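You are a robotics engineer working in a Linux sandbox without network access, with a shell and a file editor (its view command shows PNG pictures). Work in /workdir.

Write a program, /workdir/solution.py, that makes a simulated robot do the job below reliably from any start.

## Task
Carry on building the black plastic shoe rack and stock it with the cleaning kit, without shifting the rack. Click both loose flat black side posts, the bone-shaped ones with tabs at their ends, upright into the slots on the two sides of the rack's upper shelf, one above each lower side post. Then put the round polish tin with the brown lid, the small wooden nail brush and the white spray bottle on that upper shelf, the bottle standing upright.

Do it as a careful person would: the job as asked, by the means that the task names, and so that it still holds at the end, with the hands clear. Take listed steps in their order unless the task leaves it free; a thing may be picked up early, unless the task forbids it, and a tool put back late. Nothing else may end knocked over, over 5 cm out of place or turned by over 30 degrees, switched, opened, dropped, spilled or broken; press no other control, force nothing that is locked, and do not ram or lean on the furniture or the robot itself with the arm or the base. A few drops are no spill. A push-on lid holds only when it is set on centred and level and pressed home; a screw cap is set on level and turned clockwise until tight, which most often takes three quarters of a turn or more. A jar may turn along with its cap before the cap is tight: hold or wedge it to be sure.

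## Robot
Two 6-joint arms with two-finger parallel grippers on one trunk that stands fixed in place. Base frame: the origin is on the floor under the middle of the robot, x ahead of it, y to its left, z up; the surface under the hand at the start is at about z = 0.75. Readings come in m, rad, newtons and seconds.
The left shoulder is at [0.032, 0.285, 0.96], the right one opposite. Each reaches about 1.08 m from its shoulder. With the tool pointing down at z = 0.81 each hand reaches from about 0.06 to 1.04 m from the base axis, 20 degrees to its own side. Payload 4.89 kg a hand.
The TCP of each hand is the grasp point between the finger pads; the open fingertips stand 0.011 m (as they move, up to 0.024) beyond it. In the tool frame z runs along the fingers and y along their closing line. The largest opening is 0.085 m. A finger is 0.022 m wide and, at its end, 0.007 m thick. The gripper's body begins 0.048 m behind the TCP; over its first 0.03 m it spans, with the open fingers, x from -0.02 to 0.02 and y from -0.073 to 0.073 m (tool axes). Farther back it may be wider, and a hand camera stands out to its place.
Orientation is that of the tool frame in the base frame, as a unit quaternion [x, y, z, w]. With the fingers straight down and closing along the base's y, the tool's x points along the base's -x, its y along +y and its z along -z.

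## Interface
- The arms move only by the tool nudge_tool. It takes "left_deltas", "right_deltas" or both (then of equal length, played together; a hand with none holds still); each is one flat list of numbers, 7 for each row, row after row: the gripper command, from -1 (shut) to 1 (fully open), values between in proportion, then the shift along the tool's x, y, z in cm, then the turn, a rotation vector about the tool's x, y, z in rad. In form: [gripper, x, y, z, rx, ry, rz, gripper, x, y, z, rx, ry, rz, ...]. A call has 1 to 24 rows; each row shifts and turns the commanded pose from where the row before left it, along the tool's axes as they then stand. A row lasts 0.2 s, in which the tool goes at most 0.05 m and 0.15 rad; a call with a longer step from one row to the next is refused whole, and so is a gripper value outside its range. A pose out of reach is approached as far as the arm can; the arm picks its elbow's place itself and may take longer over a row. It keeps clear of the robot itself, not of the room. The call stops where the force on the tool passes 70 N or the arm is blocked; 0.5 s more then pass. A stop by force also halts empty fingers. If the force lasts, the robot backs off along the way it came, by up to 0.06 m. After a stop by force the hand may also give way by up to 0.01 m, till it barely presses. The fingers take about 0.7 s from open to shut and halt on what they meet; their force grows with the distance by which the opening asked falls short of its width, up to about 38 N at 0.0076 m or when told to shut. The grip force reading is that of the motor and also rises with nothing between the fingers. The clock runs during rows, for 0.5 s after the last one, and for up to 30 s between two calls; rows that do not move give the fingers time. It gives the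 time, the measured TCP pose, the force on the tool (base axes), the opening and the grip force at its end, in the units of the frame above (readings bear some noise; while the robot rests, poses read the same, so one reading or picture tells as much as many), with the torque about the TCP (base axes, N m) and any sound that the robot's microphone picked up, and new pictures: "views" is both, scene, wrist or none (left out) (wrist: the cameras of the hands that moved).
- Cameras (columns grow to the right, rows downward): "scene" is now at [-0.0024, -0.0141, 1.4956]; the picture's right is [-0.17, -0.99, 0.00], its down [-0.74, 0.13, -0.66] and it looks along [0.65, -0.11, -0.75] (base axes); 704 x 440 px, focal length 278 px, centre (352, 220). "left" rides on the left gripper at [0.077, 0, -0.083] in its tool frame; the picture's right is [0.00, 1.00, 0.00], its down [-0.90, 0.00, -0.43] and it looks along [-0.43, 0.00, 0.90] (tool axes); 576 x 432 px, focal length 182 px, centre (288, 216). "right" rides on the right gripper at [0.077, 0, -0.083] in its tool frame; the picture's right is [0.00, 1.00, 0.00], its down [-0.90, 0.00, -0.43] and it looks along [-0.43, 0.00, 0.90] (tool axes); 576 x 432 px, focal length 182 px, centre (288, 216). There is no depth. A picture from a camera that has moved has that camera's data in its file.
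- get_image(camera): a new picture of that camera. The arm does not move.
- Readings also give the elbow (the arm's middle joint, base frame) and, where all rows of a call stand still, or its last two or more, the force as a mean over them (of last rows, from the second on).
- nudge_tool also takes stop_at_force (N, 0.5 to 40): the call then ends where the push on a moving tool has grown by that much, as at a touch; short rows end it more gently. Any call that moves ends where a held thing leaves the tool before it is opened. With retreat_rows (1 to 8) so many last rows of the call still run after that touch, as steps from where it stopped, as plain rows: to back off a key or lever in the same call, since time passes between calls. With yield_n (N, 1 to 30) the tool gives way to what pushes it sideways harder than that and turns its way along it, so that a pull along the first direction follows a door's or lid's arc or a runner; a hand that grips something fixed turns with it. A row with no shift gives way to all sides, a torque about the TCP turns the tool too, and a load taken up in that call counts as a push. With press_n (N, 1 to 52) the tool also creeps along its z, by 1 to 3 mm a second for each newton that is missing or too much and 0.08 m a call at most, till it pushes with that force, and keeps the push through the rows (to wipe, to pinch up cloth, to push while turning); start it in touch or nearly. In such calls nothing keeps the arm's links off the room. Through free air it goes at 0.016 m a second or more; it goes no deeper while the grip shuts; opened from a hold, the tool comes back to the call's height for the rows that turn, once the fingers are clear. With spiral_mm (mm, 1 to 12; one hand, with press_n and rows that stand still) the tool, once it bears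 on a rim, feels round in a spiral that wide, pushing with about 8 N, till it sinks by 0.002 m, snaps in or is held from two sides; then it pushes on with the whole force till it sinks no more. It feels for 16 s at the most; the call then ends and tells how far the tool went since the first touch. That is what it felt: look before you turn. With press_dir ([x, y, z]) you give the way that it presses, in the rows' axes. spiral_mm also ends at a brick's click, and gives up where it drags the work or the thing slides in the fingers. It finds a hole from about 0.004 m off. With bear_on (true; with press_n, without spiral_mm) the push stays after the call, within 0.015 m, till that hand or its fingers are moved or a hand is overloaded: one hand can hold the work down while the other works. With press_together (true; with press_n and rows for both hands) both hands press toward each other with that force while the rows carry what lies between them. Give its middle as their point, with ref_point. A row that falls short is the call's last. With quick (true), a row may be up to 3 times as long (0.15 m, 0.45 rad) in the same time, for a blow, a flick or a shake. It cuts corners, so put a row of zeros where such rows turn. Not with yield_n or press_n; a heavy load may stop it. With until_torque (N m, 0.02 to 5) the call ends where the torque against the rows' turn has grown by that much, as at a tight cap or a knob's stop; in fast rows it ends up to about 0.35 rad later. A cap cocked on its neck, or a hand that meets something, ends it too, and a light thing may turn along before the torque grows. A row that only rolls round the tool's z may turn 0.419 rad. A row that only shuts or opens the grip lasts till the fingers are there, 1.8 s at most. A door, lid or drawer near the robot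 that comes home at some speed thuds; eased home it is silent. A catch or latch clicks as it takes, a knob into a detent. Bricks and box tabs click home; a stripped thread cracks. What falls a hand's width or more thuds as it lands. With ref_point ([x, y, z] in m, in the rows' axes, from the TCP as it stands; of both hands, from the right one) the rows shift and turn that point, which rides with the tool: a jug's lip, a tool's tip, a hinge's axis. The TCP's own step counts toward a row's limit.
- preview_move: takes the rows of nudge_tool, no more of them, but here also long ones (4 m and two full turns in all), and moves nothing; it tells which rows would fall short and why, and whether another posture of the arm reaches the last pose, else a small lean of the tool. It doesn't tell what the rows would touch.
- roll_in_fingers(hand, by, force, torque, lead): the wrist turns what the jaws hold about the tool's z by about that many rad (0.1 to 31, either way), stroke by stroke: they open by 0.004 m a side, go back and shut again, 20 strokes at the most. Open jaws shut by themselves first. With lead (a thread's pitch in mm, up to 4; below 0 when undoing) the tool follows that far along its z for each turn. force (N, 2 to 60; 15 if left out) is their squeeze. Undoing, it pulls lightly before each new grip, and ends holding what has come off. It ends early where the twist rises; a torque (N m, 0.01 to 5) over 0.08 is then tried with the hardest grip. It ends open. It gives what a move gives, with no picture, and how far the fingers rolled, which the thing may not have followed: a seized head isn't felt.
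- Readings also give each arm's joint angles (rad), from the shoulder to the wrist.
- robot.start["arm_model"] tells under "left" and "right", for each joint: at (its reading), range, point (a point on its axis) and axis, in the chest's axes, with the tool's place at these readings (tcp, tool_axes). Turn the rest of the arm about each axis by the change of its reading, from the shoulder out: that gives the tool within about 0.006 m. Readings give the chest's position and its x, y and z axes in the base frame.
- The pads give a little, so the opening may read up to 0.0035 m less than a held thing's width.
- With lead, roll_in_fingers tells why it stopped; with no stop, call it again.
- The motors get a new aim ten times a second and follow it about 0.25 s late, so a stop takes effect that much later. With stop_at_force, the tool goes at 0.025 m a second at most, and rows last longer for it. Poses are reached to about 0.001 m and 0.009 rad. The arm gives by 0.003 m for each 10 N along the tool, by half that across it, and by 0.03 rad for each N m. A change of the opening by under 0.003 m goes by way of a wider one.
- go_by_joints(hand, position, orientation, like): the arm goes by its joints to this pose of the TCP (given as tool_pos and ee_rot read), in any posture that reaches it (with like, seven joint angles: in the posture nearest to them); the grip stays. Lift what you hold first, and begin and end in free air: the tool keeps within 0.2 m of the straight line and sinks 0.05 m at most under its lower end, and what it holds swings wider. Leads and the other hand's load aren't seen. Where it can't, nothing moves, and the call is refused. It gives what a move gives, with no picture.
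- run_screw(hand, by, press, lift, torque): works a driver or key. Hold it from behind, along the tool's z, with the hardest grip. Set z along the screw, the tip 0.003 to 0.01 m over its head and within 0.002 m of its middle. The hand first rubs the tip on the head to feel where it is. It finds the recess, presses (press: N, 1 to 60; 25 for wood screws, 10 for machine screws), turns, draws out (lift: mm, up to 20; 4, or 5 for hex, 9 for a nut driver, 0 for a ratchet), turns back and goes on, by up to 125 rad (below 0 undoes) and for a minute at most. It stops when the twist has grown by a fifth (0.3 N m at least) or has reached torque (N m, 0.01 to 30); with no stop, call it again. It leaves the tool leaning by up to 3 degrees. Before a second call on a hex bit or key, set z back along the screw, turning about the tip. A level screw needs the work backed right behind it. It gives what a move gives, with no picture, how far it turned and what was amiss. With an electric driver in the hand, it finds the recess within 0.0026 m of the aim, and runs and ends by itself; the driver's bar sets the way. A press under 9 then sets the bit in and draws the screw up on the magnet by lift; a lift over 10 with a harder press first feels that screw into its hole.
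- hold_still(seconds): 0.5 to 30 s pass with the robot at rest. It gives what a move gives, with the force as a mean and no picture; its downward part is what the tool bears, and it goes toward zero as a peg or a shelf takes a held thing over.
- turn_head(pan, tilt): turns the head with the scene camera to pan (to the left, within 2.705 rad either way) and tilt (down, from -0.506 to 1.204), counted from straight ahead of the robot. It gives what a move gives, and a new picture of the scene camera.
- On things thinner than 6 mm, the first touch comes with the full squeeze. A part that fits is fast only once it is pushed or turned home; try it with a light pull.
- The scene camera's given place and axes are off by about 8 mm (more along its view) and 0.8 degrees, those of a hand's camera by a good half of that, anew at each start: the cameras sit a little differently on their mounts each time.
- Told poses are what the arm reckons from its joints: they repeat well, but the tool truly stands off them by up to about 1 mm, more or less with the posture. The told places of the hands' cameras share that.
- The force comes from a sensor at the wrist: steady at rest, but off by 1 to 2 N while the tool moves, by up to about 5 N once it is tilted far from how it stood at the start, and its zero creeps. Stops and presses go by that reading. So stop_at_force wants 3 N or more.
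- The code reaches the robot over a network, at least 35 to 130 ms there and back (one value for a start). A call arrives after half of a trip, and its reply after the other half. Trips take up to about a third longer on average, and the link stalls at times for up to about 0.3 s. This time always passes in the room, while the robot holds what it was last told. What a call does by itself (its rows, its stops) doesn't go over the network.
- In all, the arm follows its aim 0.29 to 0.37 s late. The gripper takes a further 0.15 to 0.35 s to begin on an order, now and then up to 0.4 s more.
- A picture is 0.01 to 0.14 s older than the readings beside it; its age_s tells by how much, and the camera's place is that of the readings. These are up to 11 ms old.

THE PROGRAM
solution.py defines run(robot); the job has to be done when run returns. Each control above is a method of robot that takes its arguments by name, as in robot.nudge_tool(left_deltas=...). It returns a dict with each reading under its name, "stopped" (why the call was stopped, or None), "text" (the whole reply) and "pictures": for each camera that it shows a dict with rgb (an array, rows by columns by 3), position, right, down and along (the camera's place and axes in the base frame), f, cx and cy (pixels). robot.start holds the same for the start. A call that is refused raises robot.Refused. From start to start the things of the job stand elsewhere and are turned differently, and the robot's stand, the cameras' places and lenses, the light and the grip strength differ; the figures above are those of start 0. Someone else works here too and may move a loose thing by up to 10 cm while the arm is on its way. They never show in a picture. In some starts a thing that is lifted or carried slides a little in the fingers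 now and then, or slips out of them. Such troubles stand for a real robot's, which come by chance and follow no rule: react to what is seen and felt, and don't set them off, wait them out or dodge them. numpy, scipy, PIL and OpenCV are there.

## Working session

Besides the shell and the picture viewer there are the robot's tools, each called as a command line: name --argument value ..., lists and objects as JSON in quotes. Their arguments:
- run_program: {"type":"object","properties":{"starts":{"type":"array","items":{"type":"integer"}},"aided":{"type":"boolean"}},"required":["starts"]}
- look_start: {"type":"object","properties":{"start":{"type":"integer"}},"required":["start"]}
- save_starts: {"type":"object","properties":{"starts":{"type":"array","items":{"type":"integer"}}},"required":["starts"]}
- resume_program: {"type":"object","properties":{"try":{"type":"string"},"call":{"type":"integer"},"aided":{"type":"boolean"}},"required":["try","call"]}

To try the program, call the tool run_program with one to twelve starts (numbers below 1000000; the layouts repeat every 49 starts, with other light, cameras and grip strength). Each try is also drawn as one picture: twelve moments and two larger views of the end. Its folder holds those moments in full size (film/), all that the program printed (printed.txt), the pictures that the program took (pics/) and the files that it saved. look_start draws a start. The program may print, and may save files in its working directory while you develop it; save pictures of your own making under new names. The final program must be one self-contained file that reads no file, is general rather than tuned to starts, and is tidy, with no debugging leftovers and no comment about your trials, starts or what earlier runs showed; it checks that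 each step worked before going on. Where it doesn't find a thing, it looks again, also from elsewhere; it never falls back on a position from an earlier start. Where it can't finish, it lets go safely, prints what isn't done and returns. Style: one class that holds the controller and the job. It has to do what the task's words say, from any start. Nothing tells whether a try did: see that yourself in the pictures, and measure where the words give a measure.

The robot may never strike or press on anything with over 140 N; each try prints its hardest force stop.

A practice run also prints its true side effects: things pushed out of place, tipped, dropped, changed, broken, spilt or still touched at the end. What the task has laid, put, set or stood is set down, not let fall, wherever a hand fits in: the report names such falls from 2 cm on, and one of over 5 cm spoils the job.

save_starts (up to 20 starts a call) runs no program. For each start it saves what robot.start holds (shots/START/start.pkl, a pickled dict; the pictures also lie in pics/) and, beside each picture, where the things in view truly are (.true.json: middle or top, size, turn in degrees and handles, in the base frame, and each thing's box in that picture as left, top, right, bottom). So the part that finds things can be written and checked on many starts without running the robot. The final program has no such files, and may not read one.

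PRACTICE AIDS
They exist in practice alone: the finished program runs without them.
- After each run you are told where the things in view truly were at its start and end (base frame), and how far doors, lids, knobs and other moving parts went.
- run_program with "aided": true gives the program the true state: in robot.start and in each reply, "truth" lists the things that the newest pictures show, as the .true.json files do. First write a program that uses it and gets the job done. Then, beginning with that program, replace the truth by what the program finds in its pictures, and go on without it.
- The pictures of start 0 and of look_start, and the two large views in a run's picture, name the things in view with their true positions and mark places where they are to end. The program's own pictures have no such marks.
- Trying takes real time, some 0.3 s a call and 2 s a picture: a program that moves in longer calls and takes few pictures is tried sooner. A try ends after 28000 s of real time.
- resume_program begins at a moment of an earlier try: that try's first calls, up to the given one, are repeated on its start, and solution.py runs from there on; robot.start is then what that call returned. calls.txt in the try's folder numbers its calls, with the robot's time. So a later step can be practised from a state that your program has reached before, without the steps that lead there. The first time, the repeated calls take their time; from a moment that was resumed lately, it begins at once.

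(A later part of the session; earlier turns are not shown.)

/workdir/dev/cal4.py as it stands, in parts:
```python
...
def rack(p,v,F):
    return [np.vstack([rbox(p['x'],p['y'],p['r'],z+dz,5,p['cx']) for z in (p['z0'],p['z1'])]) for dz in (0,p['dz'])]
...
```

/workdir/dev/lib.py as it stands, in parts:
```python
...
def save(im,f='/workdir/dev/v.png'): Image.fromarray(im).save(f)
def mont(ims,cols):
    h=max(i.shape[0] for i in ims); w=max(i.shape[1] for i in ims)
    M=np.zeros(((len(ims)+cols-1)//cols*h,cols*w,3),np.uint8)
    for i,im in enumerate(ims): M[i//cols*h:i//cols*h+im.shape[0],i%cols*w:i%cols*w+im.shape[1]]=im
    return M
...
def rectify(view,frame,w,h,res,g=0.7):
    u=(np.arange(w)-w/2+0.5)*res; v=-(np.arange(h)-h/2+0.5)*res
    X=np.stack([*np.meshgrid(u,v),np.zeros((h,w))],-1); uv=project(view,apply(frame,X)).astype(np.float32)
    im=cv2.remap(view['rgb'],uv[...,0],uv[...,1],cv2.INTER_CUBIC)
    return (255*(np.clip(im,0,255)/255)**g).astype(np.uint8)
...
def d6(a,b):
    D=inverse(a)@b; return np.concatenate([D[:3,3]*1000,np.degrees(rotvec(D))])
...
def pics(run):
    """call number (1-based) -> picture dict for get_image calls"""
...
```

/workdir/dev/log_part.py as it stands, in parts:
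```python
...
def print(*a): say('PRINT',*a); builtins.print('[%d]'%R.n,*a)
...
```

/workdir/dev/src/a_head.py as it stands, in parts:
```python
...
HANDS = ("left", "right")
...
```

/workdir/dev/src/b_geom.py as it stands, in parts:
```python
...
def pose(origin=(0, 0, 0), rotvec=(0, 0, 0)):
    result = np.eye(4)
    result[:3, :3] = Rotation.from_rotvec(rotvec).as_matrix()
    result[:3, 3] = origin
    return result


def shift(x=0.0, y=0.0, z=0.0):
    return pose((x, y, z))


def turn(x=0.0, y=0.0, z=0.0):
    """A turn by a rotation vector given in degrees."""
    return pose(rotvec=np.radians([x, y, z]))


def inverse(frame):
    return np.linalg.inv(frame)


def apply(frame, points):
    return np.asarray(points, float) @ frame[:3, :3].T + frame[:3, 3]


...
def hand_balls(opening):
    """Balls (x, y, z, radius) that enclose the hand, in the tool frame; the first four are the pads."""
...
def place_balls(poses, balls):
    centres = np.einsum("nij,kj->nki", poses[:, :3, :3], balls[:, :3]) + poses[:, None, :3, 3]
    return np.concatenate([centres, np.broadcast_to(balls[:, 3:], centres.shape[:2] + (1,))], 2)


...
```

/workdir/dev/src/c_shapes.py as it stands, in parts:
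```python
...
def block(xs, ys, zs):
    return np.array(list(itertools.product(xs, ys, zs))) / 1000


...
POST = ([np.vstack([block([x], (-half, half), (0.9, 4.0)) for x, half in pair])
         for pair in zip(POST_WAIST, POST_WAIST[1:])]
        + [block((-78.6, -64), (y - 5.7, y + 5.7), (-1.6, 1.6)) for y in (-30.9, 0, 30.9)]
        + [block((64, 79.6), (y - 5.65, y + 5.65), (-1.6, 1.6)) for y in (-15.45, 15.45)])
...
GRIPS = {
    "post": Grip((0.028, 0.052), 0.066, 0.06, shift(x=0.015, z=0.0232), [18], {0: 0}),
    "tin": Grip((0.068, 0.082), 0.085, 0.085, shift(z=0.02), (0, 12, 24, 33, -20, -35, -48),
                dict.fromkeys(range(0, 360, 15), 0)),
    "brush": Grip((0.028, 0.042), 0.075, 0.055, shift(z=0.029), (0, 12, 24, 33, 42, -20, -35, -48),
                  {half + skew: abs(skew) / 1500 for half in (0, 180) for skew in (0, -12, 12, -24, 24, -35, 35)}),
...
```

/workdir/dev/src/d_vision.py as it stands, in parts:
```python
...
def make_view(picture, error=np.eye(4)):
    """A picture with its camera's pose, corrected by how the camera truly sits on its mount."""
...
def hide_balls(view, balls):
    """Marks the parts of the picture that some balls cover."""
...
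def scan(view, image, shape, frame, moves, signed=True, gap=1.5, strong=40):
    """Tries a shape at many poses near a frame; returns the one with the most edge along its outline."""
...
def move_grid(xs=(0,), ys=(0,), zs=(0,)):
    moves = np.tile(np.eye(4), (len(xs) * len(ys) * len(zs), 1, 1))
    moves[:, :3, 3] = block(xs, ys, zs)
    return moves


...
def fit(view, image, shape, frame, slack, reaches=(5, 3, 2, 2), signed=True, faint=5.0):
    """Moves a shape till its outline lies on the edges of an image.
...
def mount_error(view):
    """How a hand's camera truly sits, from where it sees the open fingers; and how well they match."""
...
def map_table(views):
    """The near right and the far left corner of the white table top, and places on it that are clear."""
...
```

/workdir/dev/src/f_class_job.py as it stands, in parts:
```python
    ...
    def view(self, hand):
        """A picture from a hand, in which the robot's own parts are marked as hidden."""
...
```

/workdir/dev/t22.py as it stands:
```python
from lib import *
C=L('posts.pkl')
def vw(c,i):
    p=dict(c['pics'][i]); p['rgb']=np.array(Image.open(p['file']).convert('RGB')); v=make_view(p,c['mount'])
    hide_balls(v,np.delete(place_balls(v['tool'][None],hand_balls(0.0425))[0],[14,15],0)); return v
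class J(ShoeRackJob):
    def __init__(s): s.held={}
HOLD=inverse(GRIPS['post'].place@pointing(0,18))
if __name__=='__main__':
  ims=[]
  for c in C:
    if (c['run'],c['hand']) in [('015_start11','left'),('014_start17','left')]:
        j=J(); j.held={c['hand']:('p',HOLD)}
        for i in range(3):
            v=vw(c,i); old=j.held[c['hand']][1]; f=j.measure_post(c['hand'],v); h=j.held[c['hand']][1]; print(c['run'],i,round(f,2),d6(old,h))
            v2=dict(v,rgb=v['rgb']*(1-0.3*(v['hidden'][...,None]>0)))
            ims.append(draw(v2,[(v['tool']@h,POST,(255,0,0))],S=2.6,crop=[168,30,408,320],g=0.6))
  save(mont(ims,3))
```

View /workdir/dev/v.png

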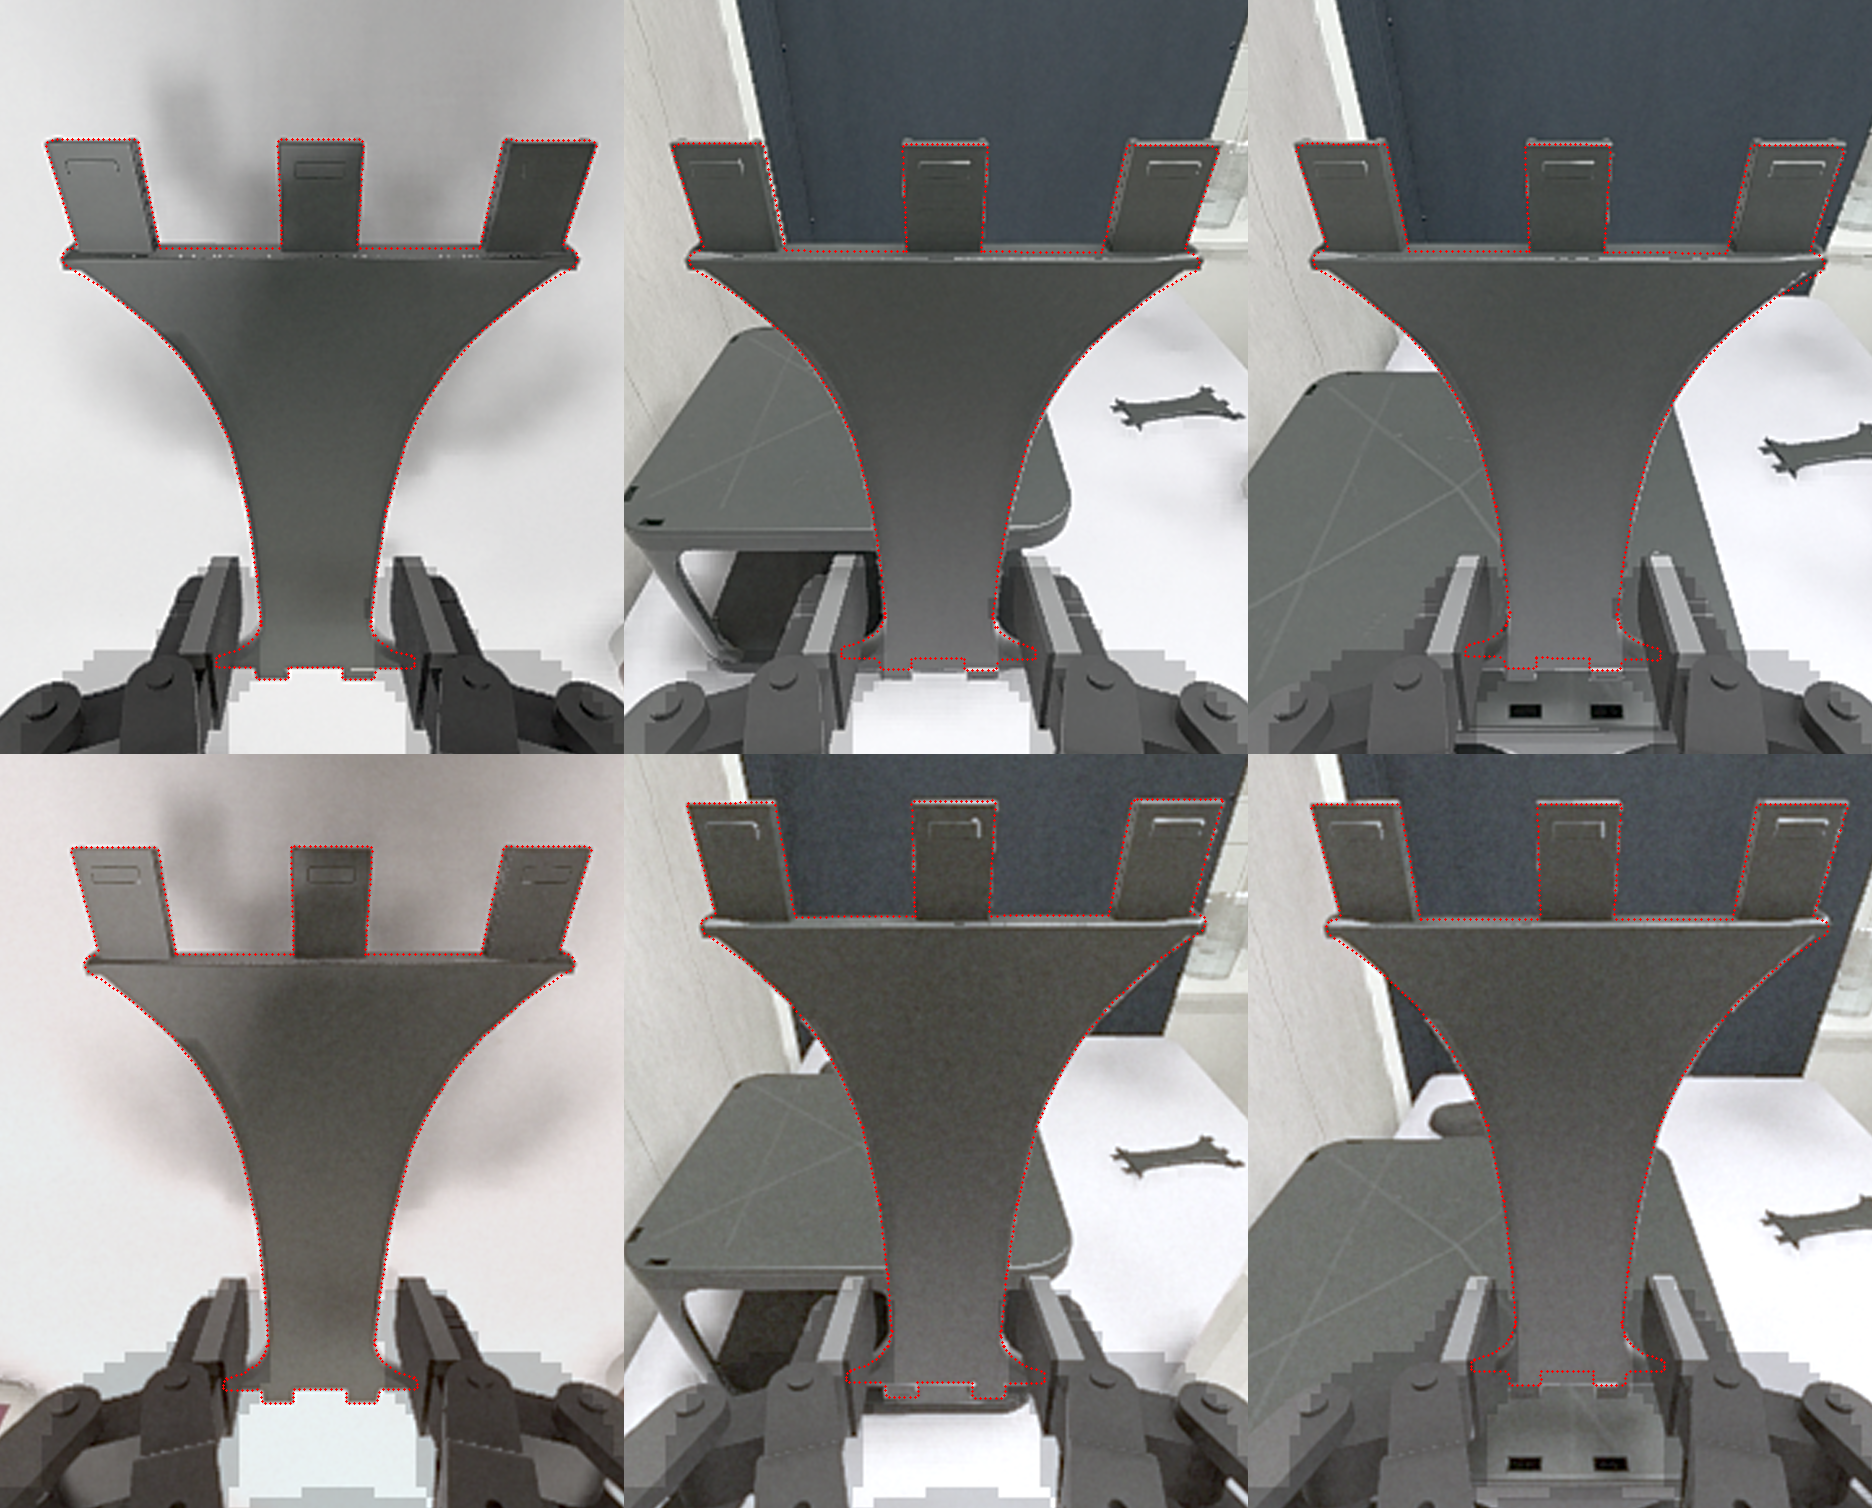

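```bash
cd /workdir/dev; cat > t23.py <<'E'
from t22 import *
import time
def measure(view,hold,k=5):
    pivot = GRIPS["post"].place @ shift(z=-0.022)
    moves = move_grid(np.arange(-15, 15.1, 0.75), (0,), np.arange(-5, 5.1, 0.5))
    guesses = [view["tool"] @ hold @ pivot @ turn(y=pitch) @ inverse(pivot) for pitch in np.arange(-12, 12.1, 1.5)]
    sc = sorted((scan(view, view["rgb"], POST, g, moves, signed=False, gap=1.5, strong=20) for g in guesses), key=second,reverse=True)
    fits=[fit(view, view["rgb"], POST, g, (3, 2, 3, 3, 4, 3), (4, 3, 2, 2), signed=False, faint=3) for g in [view['tool']@hold]+[g for g,_ in sc[:k]]]
    frame,found,_=max(fits,key=second)
    return inverse(view['tool'])@frame,found,[round(f[1],2) for f in fits]
TIP=shift(x=0.0796)
for c in C:
    h=HOLD; row=''; H=[]
    t=time.time()
    for i in range(len(c['pics'])):
        h,f,al=measure(vw(c,i),h); H.append(h)
        d=d6((H[i-1] if i else HOLD)@TIP,h@TIP); row+=' | %.2f x%5.1f y%5.1f z%5.1f p%5.1f'%(f,d[0],d[1],d[2],d[4])
    print(c['run'][4:].ljust(8),c['hand'][0],row,'%.1f'%(time.time()-t))
E
python3 t23.py
```

```text
start0   l  | 0.97 x -0.4 y -0.2 z  0.2 p -0.6 | 0.89 x -0.0 y  0.6 z -0.3 p  0.1 | 0.90 x  0.0 y -0.3 z  0.7 p -0.3 1.4
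start0   r  | 0.93 x -0.1 y -0.1 z  0.2 p  0.1 | 0.87 x  0.1 y  0.2 z  1.2 p -0.5 | 0.88 x  0.1 y -0.1 z -1.4 p  0.6 1.2
start1   l  | 0.90 x -0.1 y  0.2 z -0.5 p  0.1 | 0.90 x -5.3 y -0.3 z  0.7 p -1.2 | 0.93 x -0.0 y -0.1 z  0.6 p -0.2 1.3
start1   r  | 0.88 x  0.5 y -0.1 z -0.7 p  0.0 | 0.88 x  0.2 y  0.3 z -0.4 p  0.1 | 0.88 x  0.0 y -0.1 z  0.1 p -0.0 1.3
start10  l  | 0.89 x  0.7 y -0.0 z -0.3 p -0.0 | 0.79 x -0.0 y  0.3 z -0.3 p  0.0 | 0.81 x  0.0 y -0.3 z -0.3 p  0.2 1.2
start10  r  | 0.94 x -0.4 y  0.1 z -0.0 p  0.1 | 0.88 x  0.2 y  0.4 z  0.0 p -0.1 | 0.88 x  0.0 y -0.2 z -0.6 p  0.2 1.3
start17  l  | 0.88 x  1.0 y -0.3 z  0.4 p -0.1 | 0.86 x  0.1 y  0.4 z  0.1 p -0.1 | 0.84 x  0.1 y -0.6 z  0.4 p -0.2 1.2
start17  r  | 0.96 x -0.4 y  0.5 z  0.2 p -0.2 | 0.87 x  0.2 y  0.2 z  0.5 p -0.3 | 0.87 x  0.1 y -0.0 z -0.7 p  0.3 1.3
start3   l  | 0.91 x -0.5 y  0.1 z  0.3 p -0.0 | 0.93 x -2.7 y  0.3 z  1.1 p -1.3 | 0.94 x  0.0 y -0.2 z  0.1 p  0.0 1.3
start3   r  | 0.89 x  1.0 y -0.0 z  0.3 p  0.1 | 0.89 x  0.3 y  0.2 z -0.2 p  0.0 | 0.87 x  0.0 y -0.2 z -0.0 p  0.0 1.3
start48  l  | 0.94 x -1.0 y -0.3 z -0.3 p -0.2 | 0.88 x -4.7 y -0.1 z -0.7 p -1.2 | 0.88 x  0.0 y  0.1 z  0.2 p -0.1 1.4
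start48  r  | 0.87 x  0.1 y -0.5 z  0.4 p -0.1 | 0.96 x -9.0 y  0.5 z  4.0 p -4.1 | 0.97 x  0.0 y  0.0 z -1.4 p  0.5 1.3
start11  l  | 0.97 x  0.1 y -0.3 z  0.2 p -0.3 | 0.94 x -4.6 y -0.2 z  0.5 p -0.9 | 0.92 x  0.0 y -0.0 z -0.2 p  0.1 1.3
start12  l  | 0.88 x -1.3 y -0.4 z -1.6 p  0.3 | 0.85 x -0.1 y  0.2 z -0.0 p -0.2 | 0.86 x -0.0 y -0.7 z -0.3 p  0.2 1.2
start12  r  | 0.94 x  0.4 y  0.1 z  0.4 p -0.3 | 0.82 x  0.3 y  0.2 z  0.7 p -0.3 | 0.86 x  0.1 y -0.1 z -0.4 p  0.0 1.3
start13  l  | 0.88 x  0.0 y -0.0 z -0.4 p -0.0 | 0.82 x -0.1 y  0.2 z -0.1 p -0.0 | 0.79 x  0.0 y -0.5 z -0.1 p  0.0 1.2
start13  r  | 0.92 x  0.5 y -0.5 z -0.1 p -0.2 | 0.88 x  0.3 y -0.1 z -0.3 p  0.0 | 0.90 x  0.0 y  0.0 z -0.0 p -0.0 1.3
start14  l  | 0.97 x -0.6 y -0.5 z -1.0 p -0.0 | 0.91 x -0.1 y  0.1 z  0.6 p -0.3 | 0.92 x  0.0 y -0.2 z -0.5 p  0.2 1.3
start14  r  | 0.87 x  0.1 y  0.2 z -1.1 p  0.2 | 0.85 x  0.3 y  0.1 z -0.3 p -0.0 | 0.85 x  0.0 y -0.2 z  0.0 p -0.0 1.2
start2   l  | 0.89 x  0.8 y  0.0 z -1.1 p  0.0 | 0.80 x -0.1 y  0.4 z  3.1 p -1.3 | 0.83 x  0.0 y -0.1 z -3.3 p  1.3 1.3
start2   r  | 0.89 x  0.4 y  0.6 z -0.4 p  0.1 | 0.86 x  0.2 y  0.0 z -0.5 p  0.1 | 0.87 x  0.0 y -0.1 z  0.2 p -0.0 1.2
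start4   l  | 0.89 x  1.7 y -0.2 z  0.7 p -0.0 | 0.93 x -4.3 y  0.5 z  0.4 p -0.8 | 0.91 x  0.0 y -0.3 z  0.1 p -0.0 1.2
start4   r  | 0.94 x -1.2 y  0.5 z -0.4 p -0.3 | 0.96 x  0.2 y  0.1 z -0.1 p -0.1 | 0.97 x  0.0 y -0.0 z -0.2 p  0.1 1.3
start48  l  | 0.96 x -0.8 y -0.3 z -0.4 p -0.0 | 0.89 x  0.0 y  0.6 z -0.3 p  0.0 | 0.90 x -0.0 y -0.2 z -0.4 p  0.2 1.3
start48  r  | 0.92 x -3.7 y -0.2 z  1.2 p -1.3 | 0.95 x -4.6 y  0.2 z  2.0 p -2.4 | 0.97 x -0.0 y  0.0 z -0.6 p  0.2 1.2
start5   l  | 0.94 x  0.4 y  0.2 z -0.9 p  0.0 | 0.86 x  0.0 y  0.4 z -0.1 p -0.0 | 0.89 x -0.0 y -0.2 z  0.3 p -0.1 1.4
start5   r  | 0.84 x  0.5 y  0.1 z -0.4 p  0.2 | 0.89 x  0.2 y  0.2 z -0.3 p  0.1 | 0.90 x  0.0 y -0.1 z -0.0 p -0.0 1.4
start6   l  | 0.95 x  0.1 y  0.8 z  0.1 p -0.3 | 0.95 x  0.0 y  0.2 z -0.0 p -0.1 | 0.92 x -0.0 y -0.2 z -3.9 p  1.6 1.3
start6   r  | 0.89 x -0.4 y -0.0 z -1.0 p  0.0 | 0.86 x  0.2 y  0.1 z  0.1 p -0.1 | 0.87 x  0.1 y -0.0 z -0.1 p  0.0 1.3
start7   l  | 0.97 x -0.5 y  0.6 z  0.2 p -0.1 | 0.93 x  0.0 y  0.3 z -0.1 p -0.0 | 0.91 x -0.0 y -0.1 z -0.0 p  0.0 1.3
start7   r  | 0.86 x -0.4 y  0.2 z  0.3 p  0.0 | 0.84 x  0.3 y  0.1 z -0.2 p -0.0 | 0.85 x -0.0 y -0.0 z  0.1 p -0.0 1.2
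start8   l  | 0.96 x  0.0 y -0.2 z -0.4 p -0.1 | 0.94 x -3.8 y  0.0 z  1.3 p -1.7 | 0.91 x  0.0 y -0.1 z -0.4 p  0.1 1.3
start8   r  | 0.92 x -0.1 y -0.7 z -0.8 p  0.2 | 0.88 x  0.2 y  0.4 z -0.1 p -0.0 | 0.88 x  0.0 y -0.1 z -0.0 p  0.0 1.3
start9   l  | 0.93 x  0.8 y  0.2 z -0.5 p  0.3 | 0.84 x  0.4 y -0.0 z -0.1 p -0.1 | 0.87 x -0.4 y -0.3 z  0.5 p -0.0 1.2
start9   r  | 0.87 x -0.2 y -0.0 z -0.1 p -0.2 | 0.84 x  0.4 y  0.5 z  0.1 p -0.1 | 0.85 x  0.0 y -0.3 z -0.1 p  0.1 1.2
```

```bash
cd /workdir/dev; cat plan1.py; cat > t24.py <<'E'
from lib import *
for run in sorted(glob.glob('/workdir/runs/01[345]_start*')):
    log,P=pics(run); vs=[]
    for n in (3,4):
        p=P[n]; v=make_view(p); v=make_view(p,mount_error(v)[0]); hide_balls(v,np.delete(place_balls(v['tool'][None],hand_balls(0.085))[0],[14,15],0)); vs.append(v)
    t,_=map_table(vs); s=int(run.split('start')[1]); rack=[float(x) for x in open(run+'/trace.txt').read().split('rack(')[1].split()[:2]] if os.path.exists(run+'/trace.txt') else [842,-127]
    print(s,(t-np.array(rack)/1000+[0.842,-0.127]).ravel())
E
python3 t24.py; head -3 ../runs/015_start48/trace.txt
```

```text
from lib import *
import time
LAY=L('lay.pkl')
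class R: start={}
def job(s,**over):
    l=dict(LAY[s],**over); o=l['off']; j=ShoeRackJob(R()); j.state={}
    for h in HANDS: put(j,h,vantage(h,*VANTAGES[0]))
    j.table=np.array([[.34,-.8],[1.04,.42]])+o
    j.things={'rack':shift(.842+o[0],-.127+o[1],.915)@turn(z=1.66),'left post':shift(.489+o[0],.193+o[1],.7526)@turn(z=-21),'right post':shift(.487+o[0],-.365+o[1],.7526)@turn(z=13),
      'tin':shift(.67+o[0],.32+o[1],.75),'brush':shift(*l['brush'][:2],.75)@turn(z=l['brush'][2]),'bottle':shift(*l['bottle'][:2],.75)@turn(z=l['bottle'][2])@shift(.0087)}
    return j
def put(j,h,T): j.state.update({h+'_tool_pos':T[:3,3],h+'_ee_rot':Rotation.from_matrix(T[:3,:3]).as_quat(),h+'_opening':.085})
def seat(j,h): return j.things['rack']@SLOT_PLACE[h]@shift(z=POST_SHOULDER)@turn(z=90*SIDE[h])@turn(y=90)
def lean(G): return round(np.degrees(np.arctan2(-G[2,0],-G[2,2])))
def run(s,**over):
    j=job(s,**over); out=[]; worst=[]
    for n in ('left post','right post','tin','brush','bottle'):
        c=j.choose_grasp(n)
        if c is None:
            out.append('FAIL '+n); worst.append(-1)
            if 'post' in n: j.things[n]=j.seat(n)
            continue
        h,G,hold=c; g=j.pick_room(h,n,(j.things[n]@G)[None])[0]
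        F,m=j.choose_place(h,n,hold); j.things[n]=F; q=inverse(j.things['rack'])@F
        c=j.clearance(h,(F@inverse(hold))[None],GRIPS[kind(n)].release,(n,hold),landing=True)[0]; worst.append(c)
        out.append(f'{g*1e3:.0f}/{c*1e3:.0f}' if 'post' in n else f"{h[0]} L{lean(G)} t{heading(G@hold):.0f} {g*1e3:.0f}/{c*1e3:.0f} ({q[0,3]*1e3:.0f},{q[1,3]*1e3:.0f},{heading(q):.0f})")
    return out,worst
if __name__=='__main__':
  for sp in eval(sys.argv[1]):
    SPOTS.update(zip(('tin','brush','bottle'),np.array(sp)/1000)); W=[]
    for s in eval(sys.argv[2]):
        t=time.time(); out,w=run(s); W.append(w)
        if len(sys.argv)>3: print(s,*out,f'{time.time()-t:.1f}s',sep=' |')
    W=np.array(W)*1000; print(sp,'min',W.min(0).round(),'median',np.median(W,0).round(),'fails',(W<0).sum(0))
0 [ 0.28 -0.8   1.04  0.4 ]
1 [ 0.343 -0.786  1.043  0.404]
10 [ 0.339 -0.79   1.039  0.41 ]
13 [ 0.34  -0.789  1.04   0.411]
17 [ 0.229 -0.789  1.039  0.411]
3 [ 0.342 -0.79   1.042  0.4  ]
48 [ 0.349 -0.8    1.039  0.41 ]
11 [ 0.339 -0.798  1.039  0.402]
12 [ 0.34 -0.8   1.04  0.41]
13 [ 0.34  -0.789  1.04   0.411]
14 [ 0.345 -0.787  1.045  0.403]
2 [ 0.341 -0.788  1.041  0.402]
4 [ 0.347 -0.803  1.047  0.397]
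48 [ 0.349 -0.8    1.039  0.4  ]
5 [ 0.344 -0.788  1.044  0.402]
6 [ 0.341 -0.792  1.051  0.408]
7 [ 0.349 -0.788  1.049  0.412]
8 [ 0.35  -0.799  1.04   0.401]
9 [ 0.35  -0.788  1.04   0.402]
[4 6s] survey rack(792.7 -127.2 915.0 | 1.9) tin(620.4 319.2 750.0 | -0.6) brush(973.9 280.2 750.0 | 101.4) bottle(532.6 -203.4 750.0 | -179.7) left post(439.5 192.7 752.6 | -20.4) right post(436.8 -365.5 752.6 | 13.4) cal [0.8, 0.88]
[4 6s] grasp left post ('left', 18, 0)
[6 15s] close left post (438.8 193.4 752.6 | -20.5) [-0.9, 0.4, 0.0, 0.0, 0.0, -0.0]
```

View /workdir/runs/015_start48/film.png

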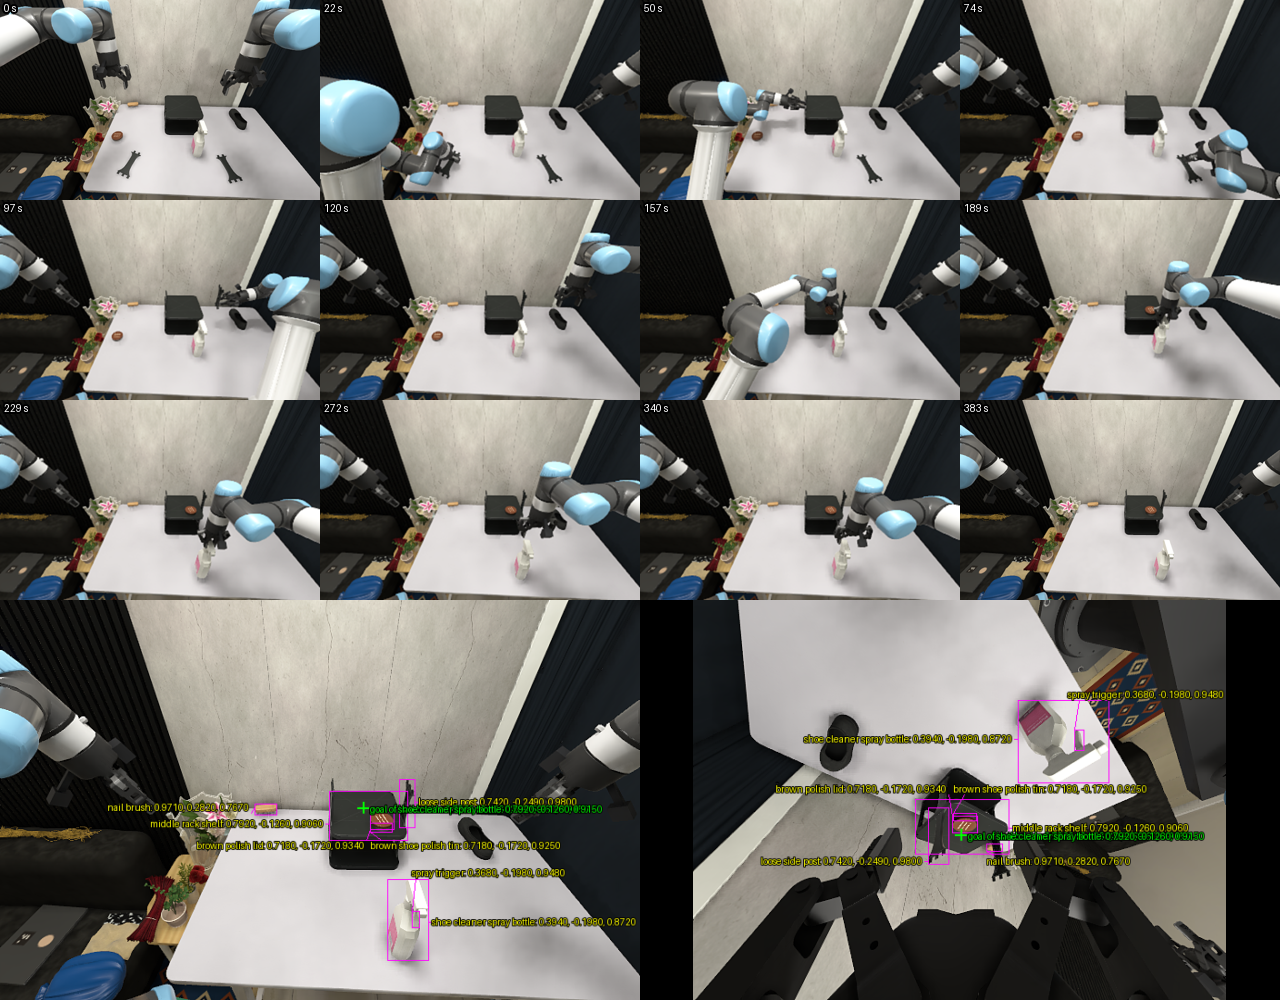

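```bash
cd /workdir/dev; cat > t25.py <<'E'
from lib import *
run='/workdir/runs/013_start0'
log,P=pics(run)
V={n:make_view(p) for n,p in P.items()}
for n,v in V.items(): print(n,P[n]['hand'],v['camera'][:3,3],v['camera'][:3,2])
def wall(v,x):
    F=shift(x,-0.1,1.0)@pose(rotvec=Rotation.from_matrix([[0,0,-1],[-1,0,0],[0,1,0]]).as_rotvec())
    return rectify(v,F,600,250,0.002,g=1.5)
ns=[n for n in V if abs(V[n]['camera'][2,2])<0.8][:6]
save(mont([wall(V[n],1.09) for n in ns],2)); print(ns)
E
python3 t25.py
```

```text
3 left [0.392 0.466 1.229] [ 0.565 -0.472 -0.676]
4 right [ 0.391 -0.466  1.228] [ 0.564  0.472 -0.678]
6 left [0.386 0.23  0.907] [ 0.644 -0.247 -0.724]
12 left [0.411 0.222 0.871] [ 0.639 -0.238 -0.731]
16 left [0.78  0.164 1.099] [ 0.021 -0.732 -0.681]
18 left [0.782 0.061 1.095] [ 0.039 -0.733 -0.679]
26 left [0.777 0.15  1.082] [ 0.034 -0.75  -0.661]
29 left [0.392 0.466 1.228] [ 0.563 -0.473 -0.678]
30 right [ 0.392 -0.466  1.228] [ 0.564  0.472 -0.678]
32 right [ 0.381 -0.392  0.907] [ 0.668  0.158 -0.727]
38 right [ 0.404 -0.385  0.87 ] [ 0.675  0.151 -0.723]
41 right [ 0.799 -0.423  1.098] [-0.031  0.723 -0.69 ]
43 right [ 0.794 -0.318  1.097] [-0.025  0.73  -0.683]
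51 right [ 0.799 -0.406  1.085] [-0.033  0.74  -0.672]
54 left [0.392 0.466 1.228] [ 0.563 -0.473 -0.678]
55 right [ 0.391 -0.467  1.227] [ 0.568  0.471 -0.675]
57 left [0.565 0.29  0.913] [ 0.588  0.156 -0.794]
65 left [ 0.718 -0.093  1.042] [ 0.326 -0.518 -0.791]
71 left [ 0.712 -0.08   1.08 ] [ 0.316 -0.519 -0.794]
73 left [0.392 0.465 1.228] [ 0.565 -0.472 -0.677]
74 right [ 0.391 -0.467  1.227] [ 0.568  0.471 -0.675]
76 left [0.944 0.262 0.875] [ 0.082 -0.847 -0.525]
84 left [ 0.721 -0.102  1.013] [ 0.85   0.021 -0.527]
90 left [ 0.675 -0.104  1.039] [ 0.854  0.031 -0.52 ]
92 left [0.395 0.467 1.227] [ 0.561 -0.477 -0.676]
93 right [ 0.391 -0.467  1.227] [ 0.568  0.471 -0.675]
95 right [ 0.395 -0.179  1.114] [ 0.605  0.37  -0.705]
103 right [ 0.797 -0.201  1.244] [ 0.68   0.203 -0.704]
109 right [ 0.77  -0.209  1.279] [ 0.685  0.204 -0.699]
[3, 4, 6, 12, 16, 18]
```

View /workdir/dev/v.png

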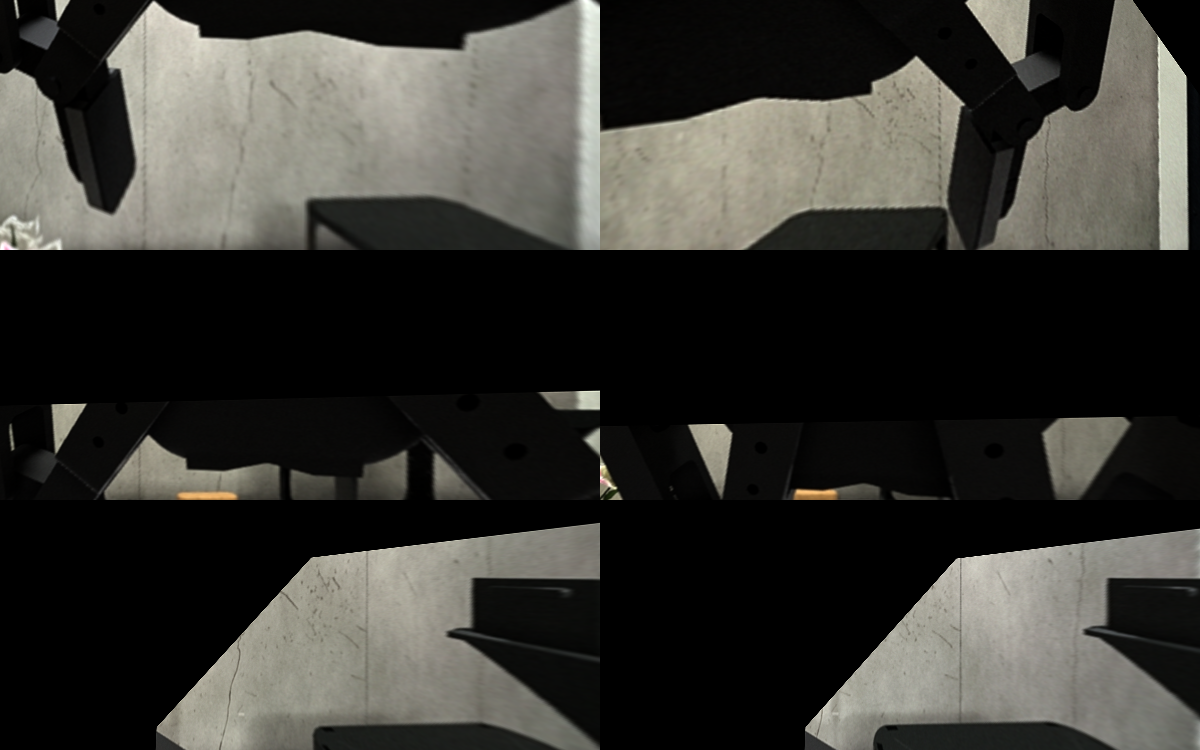

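```bash
cd /workdir/dev; cat > t26.py <<'E'
from lib import *
for run,off in (('013_start0',0),('015_start4',0),('015_start48',-0.05),('015_start13',0.05)):
    log,P=pics('/workdir/runs/'+run)
    M={h:max((mount_error(make_view(p)) for n,p in P.items() if p['hand']==h and n<60),key=second)[0] for h in HANDS}
    V={n:make_view(p,M[p['hand']]) for n,p in P.items()}
    a=[n for n,v in V.items() if v['camera'][1,2]<-0.7 and abs(v['camera'][0,2])<0.06][0]; b=[n for n,v in V.items() if v['camera'][1,2]>0.7 and abs(v['camera'][0,2])<0.06][0]
    def wall(v,x):
        F=shift(x,-0.12,1.0)@pose(rotvec=Rotation.from_matrix([[0,0,-1],[-1,0,0],[0,1,0]]).as_rotvec())
        g=rectify(v,F,100,60,0.002,g=1).mean(2); return cv2.GaussianBlur(g,(0,0),1)-cv2.GaussianBlur(g,(0,0),5)
    xs=np.arange(1.02,1.12,0.001)+off
    c=[np.corrcoef(wall(V[a],x).ravel(),wall(V[b],x).ravel())[0,1] for x in xs]
    print(run,a,b,xs[np.nanargmax(c)]-off,np.nanmax(c))
E
python3 t26.py; python3 - <<'E'
import pickle,numpy as np
L=pickle.load(open('/workdir/dev/lay.pkl','rb'))
for s,l in sorted(L.items(),key=lambda t:-(t[1]['brush'][0]-t[1]['off'][0]))[:10]: print(s,l['off'],np.round(np.array(l['brush'][:2])-l['off'],3),l['brush'][2])
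E
```

```text
013_start0 16 41 1.0579999999999958 0.3887180841753771
015_start4 15 40 1.055999999999996 0.47030744147456477
015_start48 15 40 1.0589999999999957 0.3051386698820005
015_start13 34 59 1.0589999999999957 0.896982368348444
48 (-0.05, 0.0) [1.021 0.282] -80.0
9 (0.0, 0.1) [1.007 0.265] 175.0
41 (0.05, 0.05) [0.994 0.156] 146.0
37 (0.0, 0.05) [0.984 0.14 ] -58.0
3 (0.0, 0.05) [0.971 0.079] -70.0
0 (0.0, 0.0) [0.958 0.113] -87.0
28 (0.0, 0.05) [0.95  0.274] -63.0
23 (0.0, 0.1) [0.946 0.074] 50.0
47 (0.05, 0.05) [0.941 0.073] 128.0
1 (0.0, 0.05) [0.93 0.2 ] -147.0
```

```bash
cd /workdir/dev; python3 - <<'E'
from lib import *
log,st=L('/workdir/runs/015_start48/log.pkl')
for i in range(149,156):
    k,kw,r=log[i]; print(i+1,k,len(kw.get('right_deltas',[]))//7,r['time_s'],r.get('right_tool_pos'),r.get('right_ee_rot'),r.get('right_joint angles'),r.get('right_opening')); print('    ',[l for l in r['text'].split('\n') if ':' not in l[:22] and 'allow' not in l])
print(log[151][2]['text'][-500:])
E
grep -v -E "inhand|slots|feel|let go|! " ../runs/015_start7/trace.txt
```

```text
150 nudge_tool 3 335.0 [0.3996, -0.2003, 1.0269] [0.003, 1.0, 0.002, -0.004] [0.234, -0.225, 0.0, 2.066, 1.834, 1.566, 0.239] 0.0249
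     []
[4 7s] survey rack(892.7 -78.6 915.0 | 1.6) tin(722.1 368.9 750.0 | 1.5) brush(721.3 199.3 750.0 | 138.9) bottle(565.9 -109.1 750.0 | -95.9) left post(539.8 242.8 752.6 | -20.6) right post(536.5 -315.1 752.6 | 13.0) cal [0.78, 0.86]
[4 7s] grasp left post ('left', 18, 0)
[6 15s] close left post (539.6 243.0 752.6 | -20.7) [-0.3, 0.1, 0.0, 0.0, 0.0, -0.1]
[29 63s] survey cal [0.92, 0.86]
[29 63s] grasp right post ('right', 18, 0)
[31 71s] close right post (535.5 -314.8 752.6 | 13.1) [-0.9, 0.5, 0.0, 0.0, 0.0, 0.1]
[54 119s] survey cal [0.92, 0.88]
[54 119s] grasp tin ('left', 24, 105)
[57 130s] close tin (720.1 371.0 750.0 | -1.9) [-1.7, 1.7, 0.0, 0.0, 0.0, -3.5]
[72 163s] close tin (819.5 -119.9 915.0 | 0.8) [-0.2, 0.6, 0.0, 0.0, 0.0, 59.1]
[75 168s] survey cal [0.92, 0.88]
[75 168s] grasp brush ('left', -20, 0)
[78 184s] close brush (719.2 200.8 750.0 | 138.7) [2.6, 0.1, 0.0, 0.0, 0.0, -0.4]
[94 224s] close brush (879.9 -47.0 915.0 | -177.8) [0.2, 0.4, 0.0, 0.0, 0.0, 0.6]
[98 233s] survey cal [0.92, 0.88]
[98 233s] grasp bottle ('right', 44, 180)
[100 244s] bottlefit 0.74 1.00
[100 244s] close bottle (564.9 -113.3 750.0 | -97.1) [4.7, 0.0, 0.0, 0.0, 0.0, -0.9]
[114 272s] bottlefit 0.91 1.00
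[114 272s] close bottle (946.2 -117.2 915.0 | 16.4) [2.7, 1.9, 0.0, 0.0, 0.0, -0.3]
[115 277s] PRINT both posts are clicked in and the kit is on the shelf
[115 277s] cpu 42Traceback (most recent call last):
  File "<stdin>", line 4, in <module>
KeyError: 'time_s'
```

```bash
cd /workdir/dev; python3 - <<'E'
from lib import *
log,st=L('/workdir/runs/015_start48/log.pkl')
for i in list(range(131,134))+list(range(149,156)):
    k,kw,r=log[i]
    if k=='get_image': continue
    print(i+1,k,len(kw.get('right_deltas',[]))//7,r['time_s'],r.get('right_tool_pos'),r.get('right_ee_rot'),r.get('right_joint angles'),r.get('right_opening')); print('    ',[l for l in r['text'].split('\n') if ':' not in l[:22] and 'allow' not in l], np.array(kw['right_deltas']).reshape(-1,7).sum(0))
print(log[151][2]['text'][-500:])
E
```

```text
132 nudge_tool 7 296.9 [0.4009, -0.1988, 1.0263] [0.002, 1.0, -0.001, -0.001] [0.241, -0.222, 0.0, 2.065, 1.843, 1.573, 0.244] 0.0253
     [] [-7.    -0.    -0.008 -4.     0.    -0.    -0.   ]
134 nudge_tool 3 298.6 [0.4001, -0.2, 1.0076] [0.002, 1.0, -0.001, -0.001] [0.239, -0.209, 0.0, 2.108, 1.897, 1.573, 0.241] 0.0253
     [] [-3.     0.086 -0.116  1.93  -0.002 -0.002 -0.004]
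150 nudge_tool 3 335.0 [0.3996, -0.2003, 1.0269] [0.003, 1.0, 0.002, -0.004] [0.234, -0.225, 0.0, 2.066, 1.834, 1.566, 0.239] 0.0249
     [] [-3.     0.181 -0.066  0.04  -0.006  0.002  0.02 ]
152 nudge_tool 4 336.7 [0.4017, -0.1978, 1.0186] [-0.002, 1.0, 0.002, 0.003] [0.239, -0.216, 0.0, 2.086, 1.874, 1.569, 0.236] 0.0
     [] [-4.    -0.052  0.024  1.99   0.004 -0.008 -0.006]
153 nudge_tool 1 338.8 [0.4017, -0.1979, 1.0187] [-0.002, 1.0, 0.002, 0.002] [0.239, -0.216, 0.0, 2.084, 1.873, 1.569, 0.237] 0.0604
     [] [0.412 0.    0.    0.    0.    0.    0.   ]
154 nudge_tool 1 340.2 [0.4017, -0.1979, 1.0187] [-0.002, 1.0, 0.002, 0.002] [0.239, -0.216, 0.0, 2.084, 1.873, 1.569, 0.237] 0.0851
     [] [1. 0. 0. 0. 0. 0. 0.]
155 nudge_tool 13 343.9 [0.4682, -0.401, 1.169] [-0.334, 0.923, 0.064, 0.178] [-0.517, -0.428, 0.0, 1.915, 1.628, 1.216, -1.185] 0.0851
     [] [ 13.     -3.033 -20.875 -16.258  -0.129  -0.378  -0.678]
156 nudge_tool 3 345.5 [0.4702, -0.3997, 1.1805] [-0.338, 0.922, 0.063, 0.178] [-0.51, -0.419, 0.0, 1.88, 1.604, 1.216, -1.189] 0.0851
     [] [ 3.    -0.597 -0.039 -0.946 -0.002 -0.003 -0.003]
0.002, 0.003]
right_contact_force: [-2.8, 1.6, 28.8]
right_mean force: [-1.99, 1.76, 27.49]
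right_wrist_torque: [0.21, 0.34, -0.02]
right_opening: 0.0
right_gripper_force: 18.9
right_joint angles: [0.239, -0.216, 0.0, 2.086, 1.874, 1.569, 0.236]
right_elbow: [-0.0298, -0.4351, 1.375]
right joints allow a turn about the tool's z of: [2.793, -3.142]
chest position: [-0.0006, 0.0001, 0.9598]
chest axes: [[1.0, 0.0, 0.0004], [0.0, 1.0, -0.0003], [-0.0004, 0.0003, 1.0]]
head pan, tilt: [0.033, 0.628]
```

```bash
cd /workdir/dev; cat > t27.py <<'E'
from lib import *
LAY=L('lay.pkl')
TABLE=[block((-350,350),(-600,600),[0])]
for run in sorted(glob.glob('/workdir/runs/01[345]_start*')):
    s=int(run.split('start')[1])
    log,P=pics(run); row=str(s).ljust(3)
    for h in HANDS:
        ns=[n for n,p in P.items() if p['hand']==h and next(log[i][2] for i in range(n-1,-1,-1) if log[i][0]!='get_image')[h+'_opening']>0.084]
        vs=[make_view(P[n]) for n in ns]
        comp=[mount_error(dict(vs[0],grey=np.max([v['grey'] for v in vs[:k]],0))) for k in (1,2,3,len(vs))]
        ref=comp[-1][0]
        one=[mount_error(v) for v in vs[:2]]
        def err(M): 
            D=inverse(ref)@M; return np.linalg.norm((apply(D,[0,0.03,0.15])-[0,0.03,0.15]))*1000, np.linalg.norm((apply(D,[0,0,0.6])-[0,0,0.6]))*1000
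        row+=' || '+' '.join('%.2f/%.1f/%.1f'%(q,*err(M)) for M,q in (one+comp[1:2]))+' %.2f'%comp[-1][1]
        v=make_view(P[ns[0]],one[0][0]); hide_balls(v,np.delete(place_balls(v['tool'][None],hand_balls(0.085))[0],[14,15],0))
        im=255-v['grey']; a=np.arange(-200,201,8)
        g,_=scan(v,im,TABLE,shift(.7,-.15,.75),move_grid(a,a),gap=3)
        f,found,seen=fit(v,im,TABLE,g,(10,10,0,0,0,0))
        row+=' T%s %.2f'%((1000*(f[:2,3]-LAY[s%49]['off'])).round(),found)
    print(row)
E
python3 t27.py
```

```text
0   || 0.76/0.1/0.7 0.93/0.1/0.5 0.95/0.1/0.4 0.99 T[ 693. -194.] 0.86 || 0.86/0.1/0.2 0.86/0.1/0.2 0.86/0.1/0.2 0.98 T[ 693. -199.] 0.85
1   || 0.75/0.2/0.6 0.93/0.1/0.2 0.94/0.1/0.3 0.99 T[ 693. -192.] 0.86 || 0.87/0.2/0.8 0.87/0.2/0.7 0.87/0.2/0.7 0.99 T[ 691. -199.] 0.81
10  || 0.73/0.1/1.0 0.79/0.2/0.8 0.83/0.2/1.2 0.98 T[ 690. -193.] 0.77 || 0.93/0.1/0.2 0.92/0.1/0.2 0.93/0.1/0.2 0.98 T[ 692. -196.] 0.79
13  || 0.74/0.1/0.7 0.73/0.1/0.2 0.97/0.0/0.0 0.97 T[ 689. -192.] 0.88 || 0.92/0.0/0.0 0.92/0.0/0.0 0.92 T[ 692. -197.] 0.88
17  || 0.73/0.0/0.2 0.77/0.0/0.3 0.81/0.0/0.3 0.99 T[ 690. -191.] 0.85 || 0.92/0.1/0.2 0.93/0.1/0.3 0.92/0.1/0.3 0.98 T[ 692. -196.] 0.86
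3   || 0.72/0.0/0.2 0.81/0.1/0.5 0.84/0.1/0.6 0.98 T[ 694. -192.] 0.81 || 0.88/0.2/1.0 0.88/0.2/1.2 0.89/0.2/1.1 0.99 T[ 691. -197.] 0.82
48  || 0.80/0.2/0.9 0.94/0.1/0.1 0.97/0.1/0.4 0.99 T[ 693. -193.] 0.82 || 0.88/0.1/1.2 0.88/0.1/1.1 0.88/0.1/1.1 0.97 T[ 692. -197.] 0.80
11  || 0.73/0.1/0.8 0.90/0.1/0.5 0.92/0.0/0.4 0.92 T[ 693. -195.] 0.82 || 0.91/0.0/0.0 0.91/0.0/0.0 0.91 T[ 693. -199.] 0.83
12  || 0.74/0.1/0.6 0.84/0.3/1.5 0.88/0.3/1.1 0.98 T[ 692. -194.] 0.72 || 0.91/0.4/1.5 0.91/0.4/1.4 0.91/0.4/1.5 0.99 T[ 692. -196.] 0.81
13  || 0.74/0.2/1.6 0.76/0.1/0.8 0.97/0.1/0.9 0.98 T[ 689. -192.] 0.86 || 0.90/0.1/0.3 0.90/0.1/0.4 0.90/0.1/0.3 0.99 T[ 692. -196.] 0.88
14  || 0.78/0.1/0.3 0.82/0.1/0.4 0.92/0.1/0.7 0.99 T[ 690. -193.] 0.88 || 0.83/0.1/0.3 0.83/0.1/0.1 0.83/0.1/0.1 0.98 T[ 689. -195.] 0.86
2   || 0.77/0.1/0.7 0.87/0.2/0.8 0.93/0.1/0.8 0.99 T[ 689. -193.] 0.86 || 0.89/0.2/1.2 0.89/0.2/1.2 0.89/0.2/1.2 0.98 T[ 691. -197.] 0.87
4   || 0.72/0.2/0.9 0.92/0.2/0.8 0.94/0.2/0.8 0.99 T[ 689. -186.] 0.82 || 0.89/0.2/0.7 0.88/0.2/0.8 0.88/0.2/0.7 0.99 T[ 692. -193.] 0.87
48  || 0.80/0.1/0.6 0.94/0.1/0.7 0.97/0.1/0.4 0.99 T[ 693. -193.] 0.82 || 0.88/0.1/0.8 0.89/0.1/0.7 0.88/0.1/0.8 0.97 T[ 692. -197.] 0.80
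5   || 0.74/0.2/0.9 0.81/0.2/0.8 0.90/0.2/1.2 0.99 T[ 691. -192.] 0.85 || 0.88/0.2/0.7 0.87/0.2/0.6 0.88/0.2/0.6 0.99 T[ 689. -196.] 0.85
6   || 0.71/0.1/0.8 0.85/0.2/1.4 0.86/0.2/1.0 0.99 T[ 694. -192.] 0.84 || 0.82/0.2/0.5 0.83/0.1/0.5 0.83/0.1/0.5 0.99 T[ 692. -194.] 0.73
7   || 0.78/0.1/0.1 0.92/0.1/0.6 0.92/0.1/0.4 0.98 T[ 693. -193.] 0.85 || 0.86/0.3/1.0 0.86/0.3/1.0 0.86/0.2/1.0 0.99 T[ 692. -197.] 0.88
8   || 0.73/0.2/0.3 0.83/0.1/0.2 0.85/0.1/0.1 0.99 T[ 694. -195.] 0.84 || 0.93/0.2/0.7 0.93/0.2/0.7 0.93/0.2/0.7 0.99 T[ 692. -198.] 0.84
9   || 0.76/0.1/0.4 0.82/0.1/0.7 0.89/0.1/0.8 0.98 T[ 691. -191.] 0.87 || 0.89/0.2/0.8 0.89/0.2/0.8 0.90/0.2/0.8 0.98 T[ 692. -198.] 0.85
```

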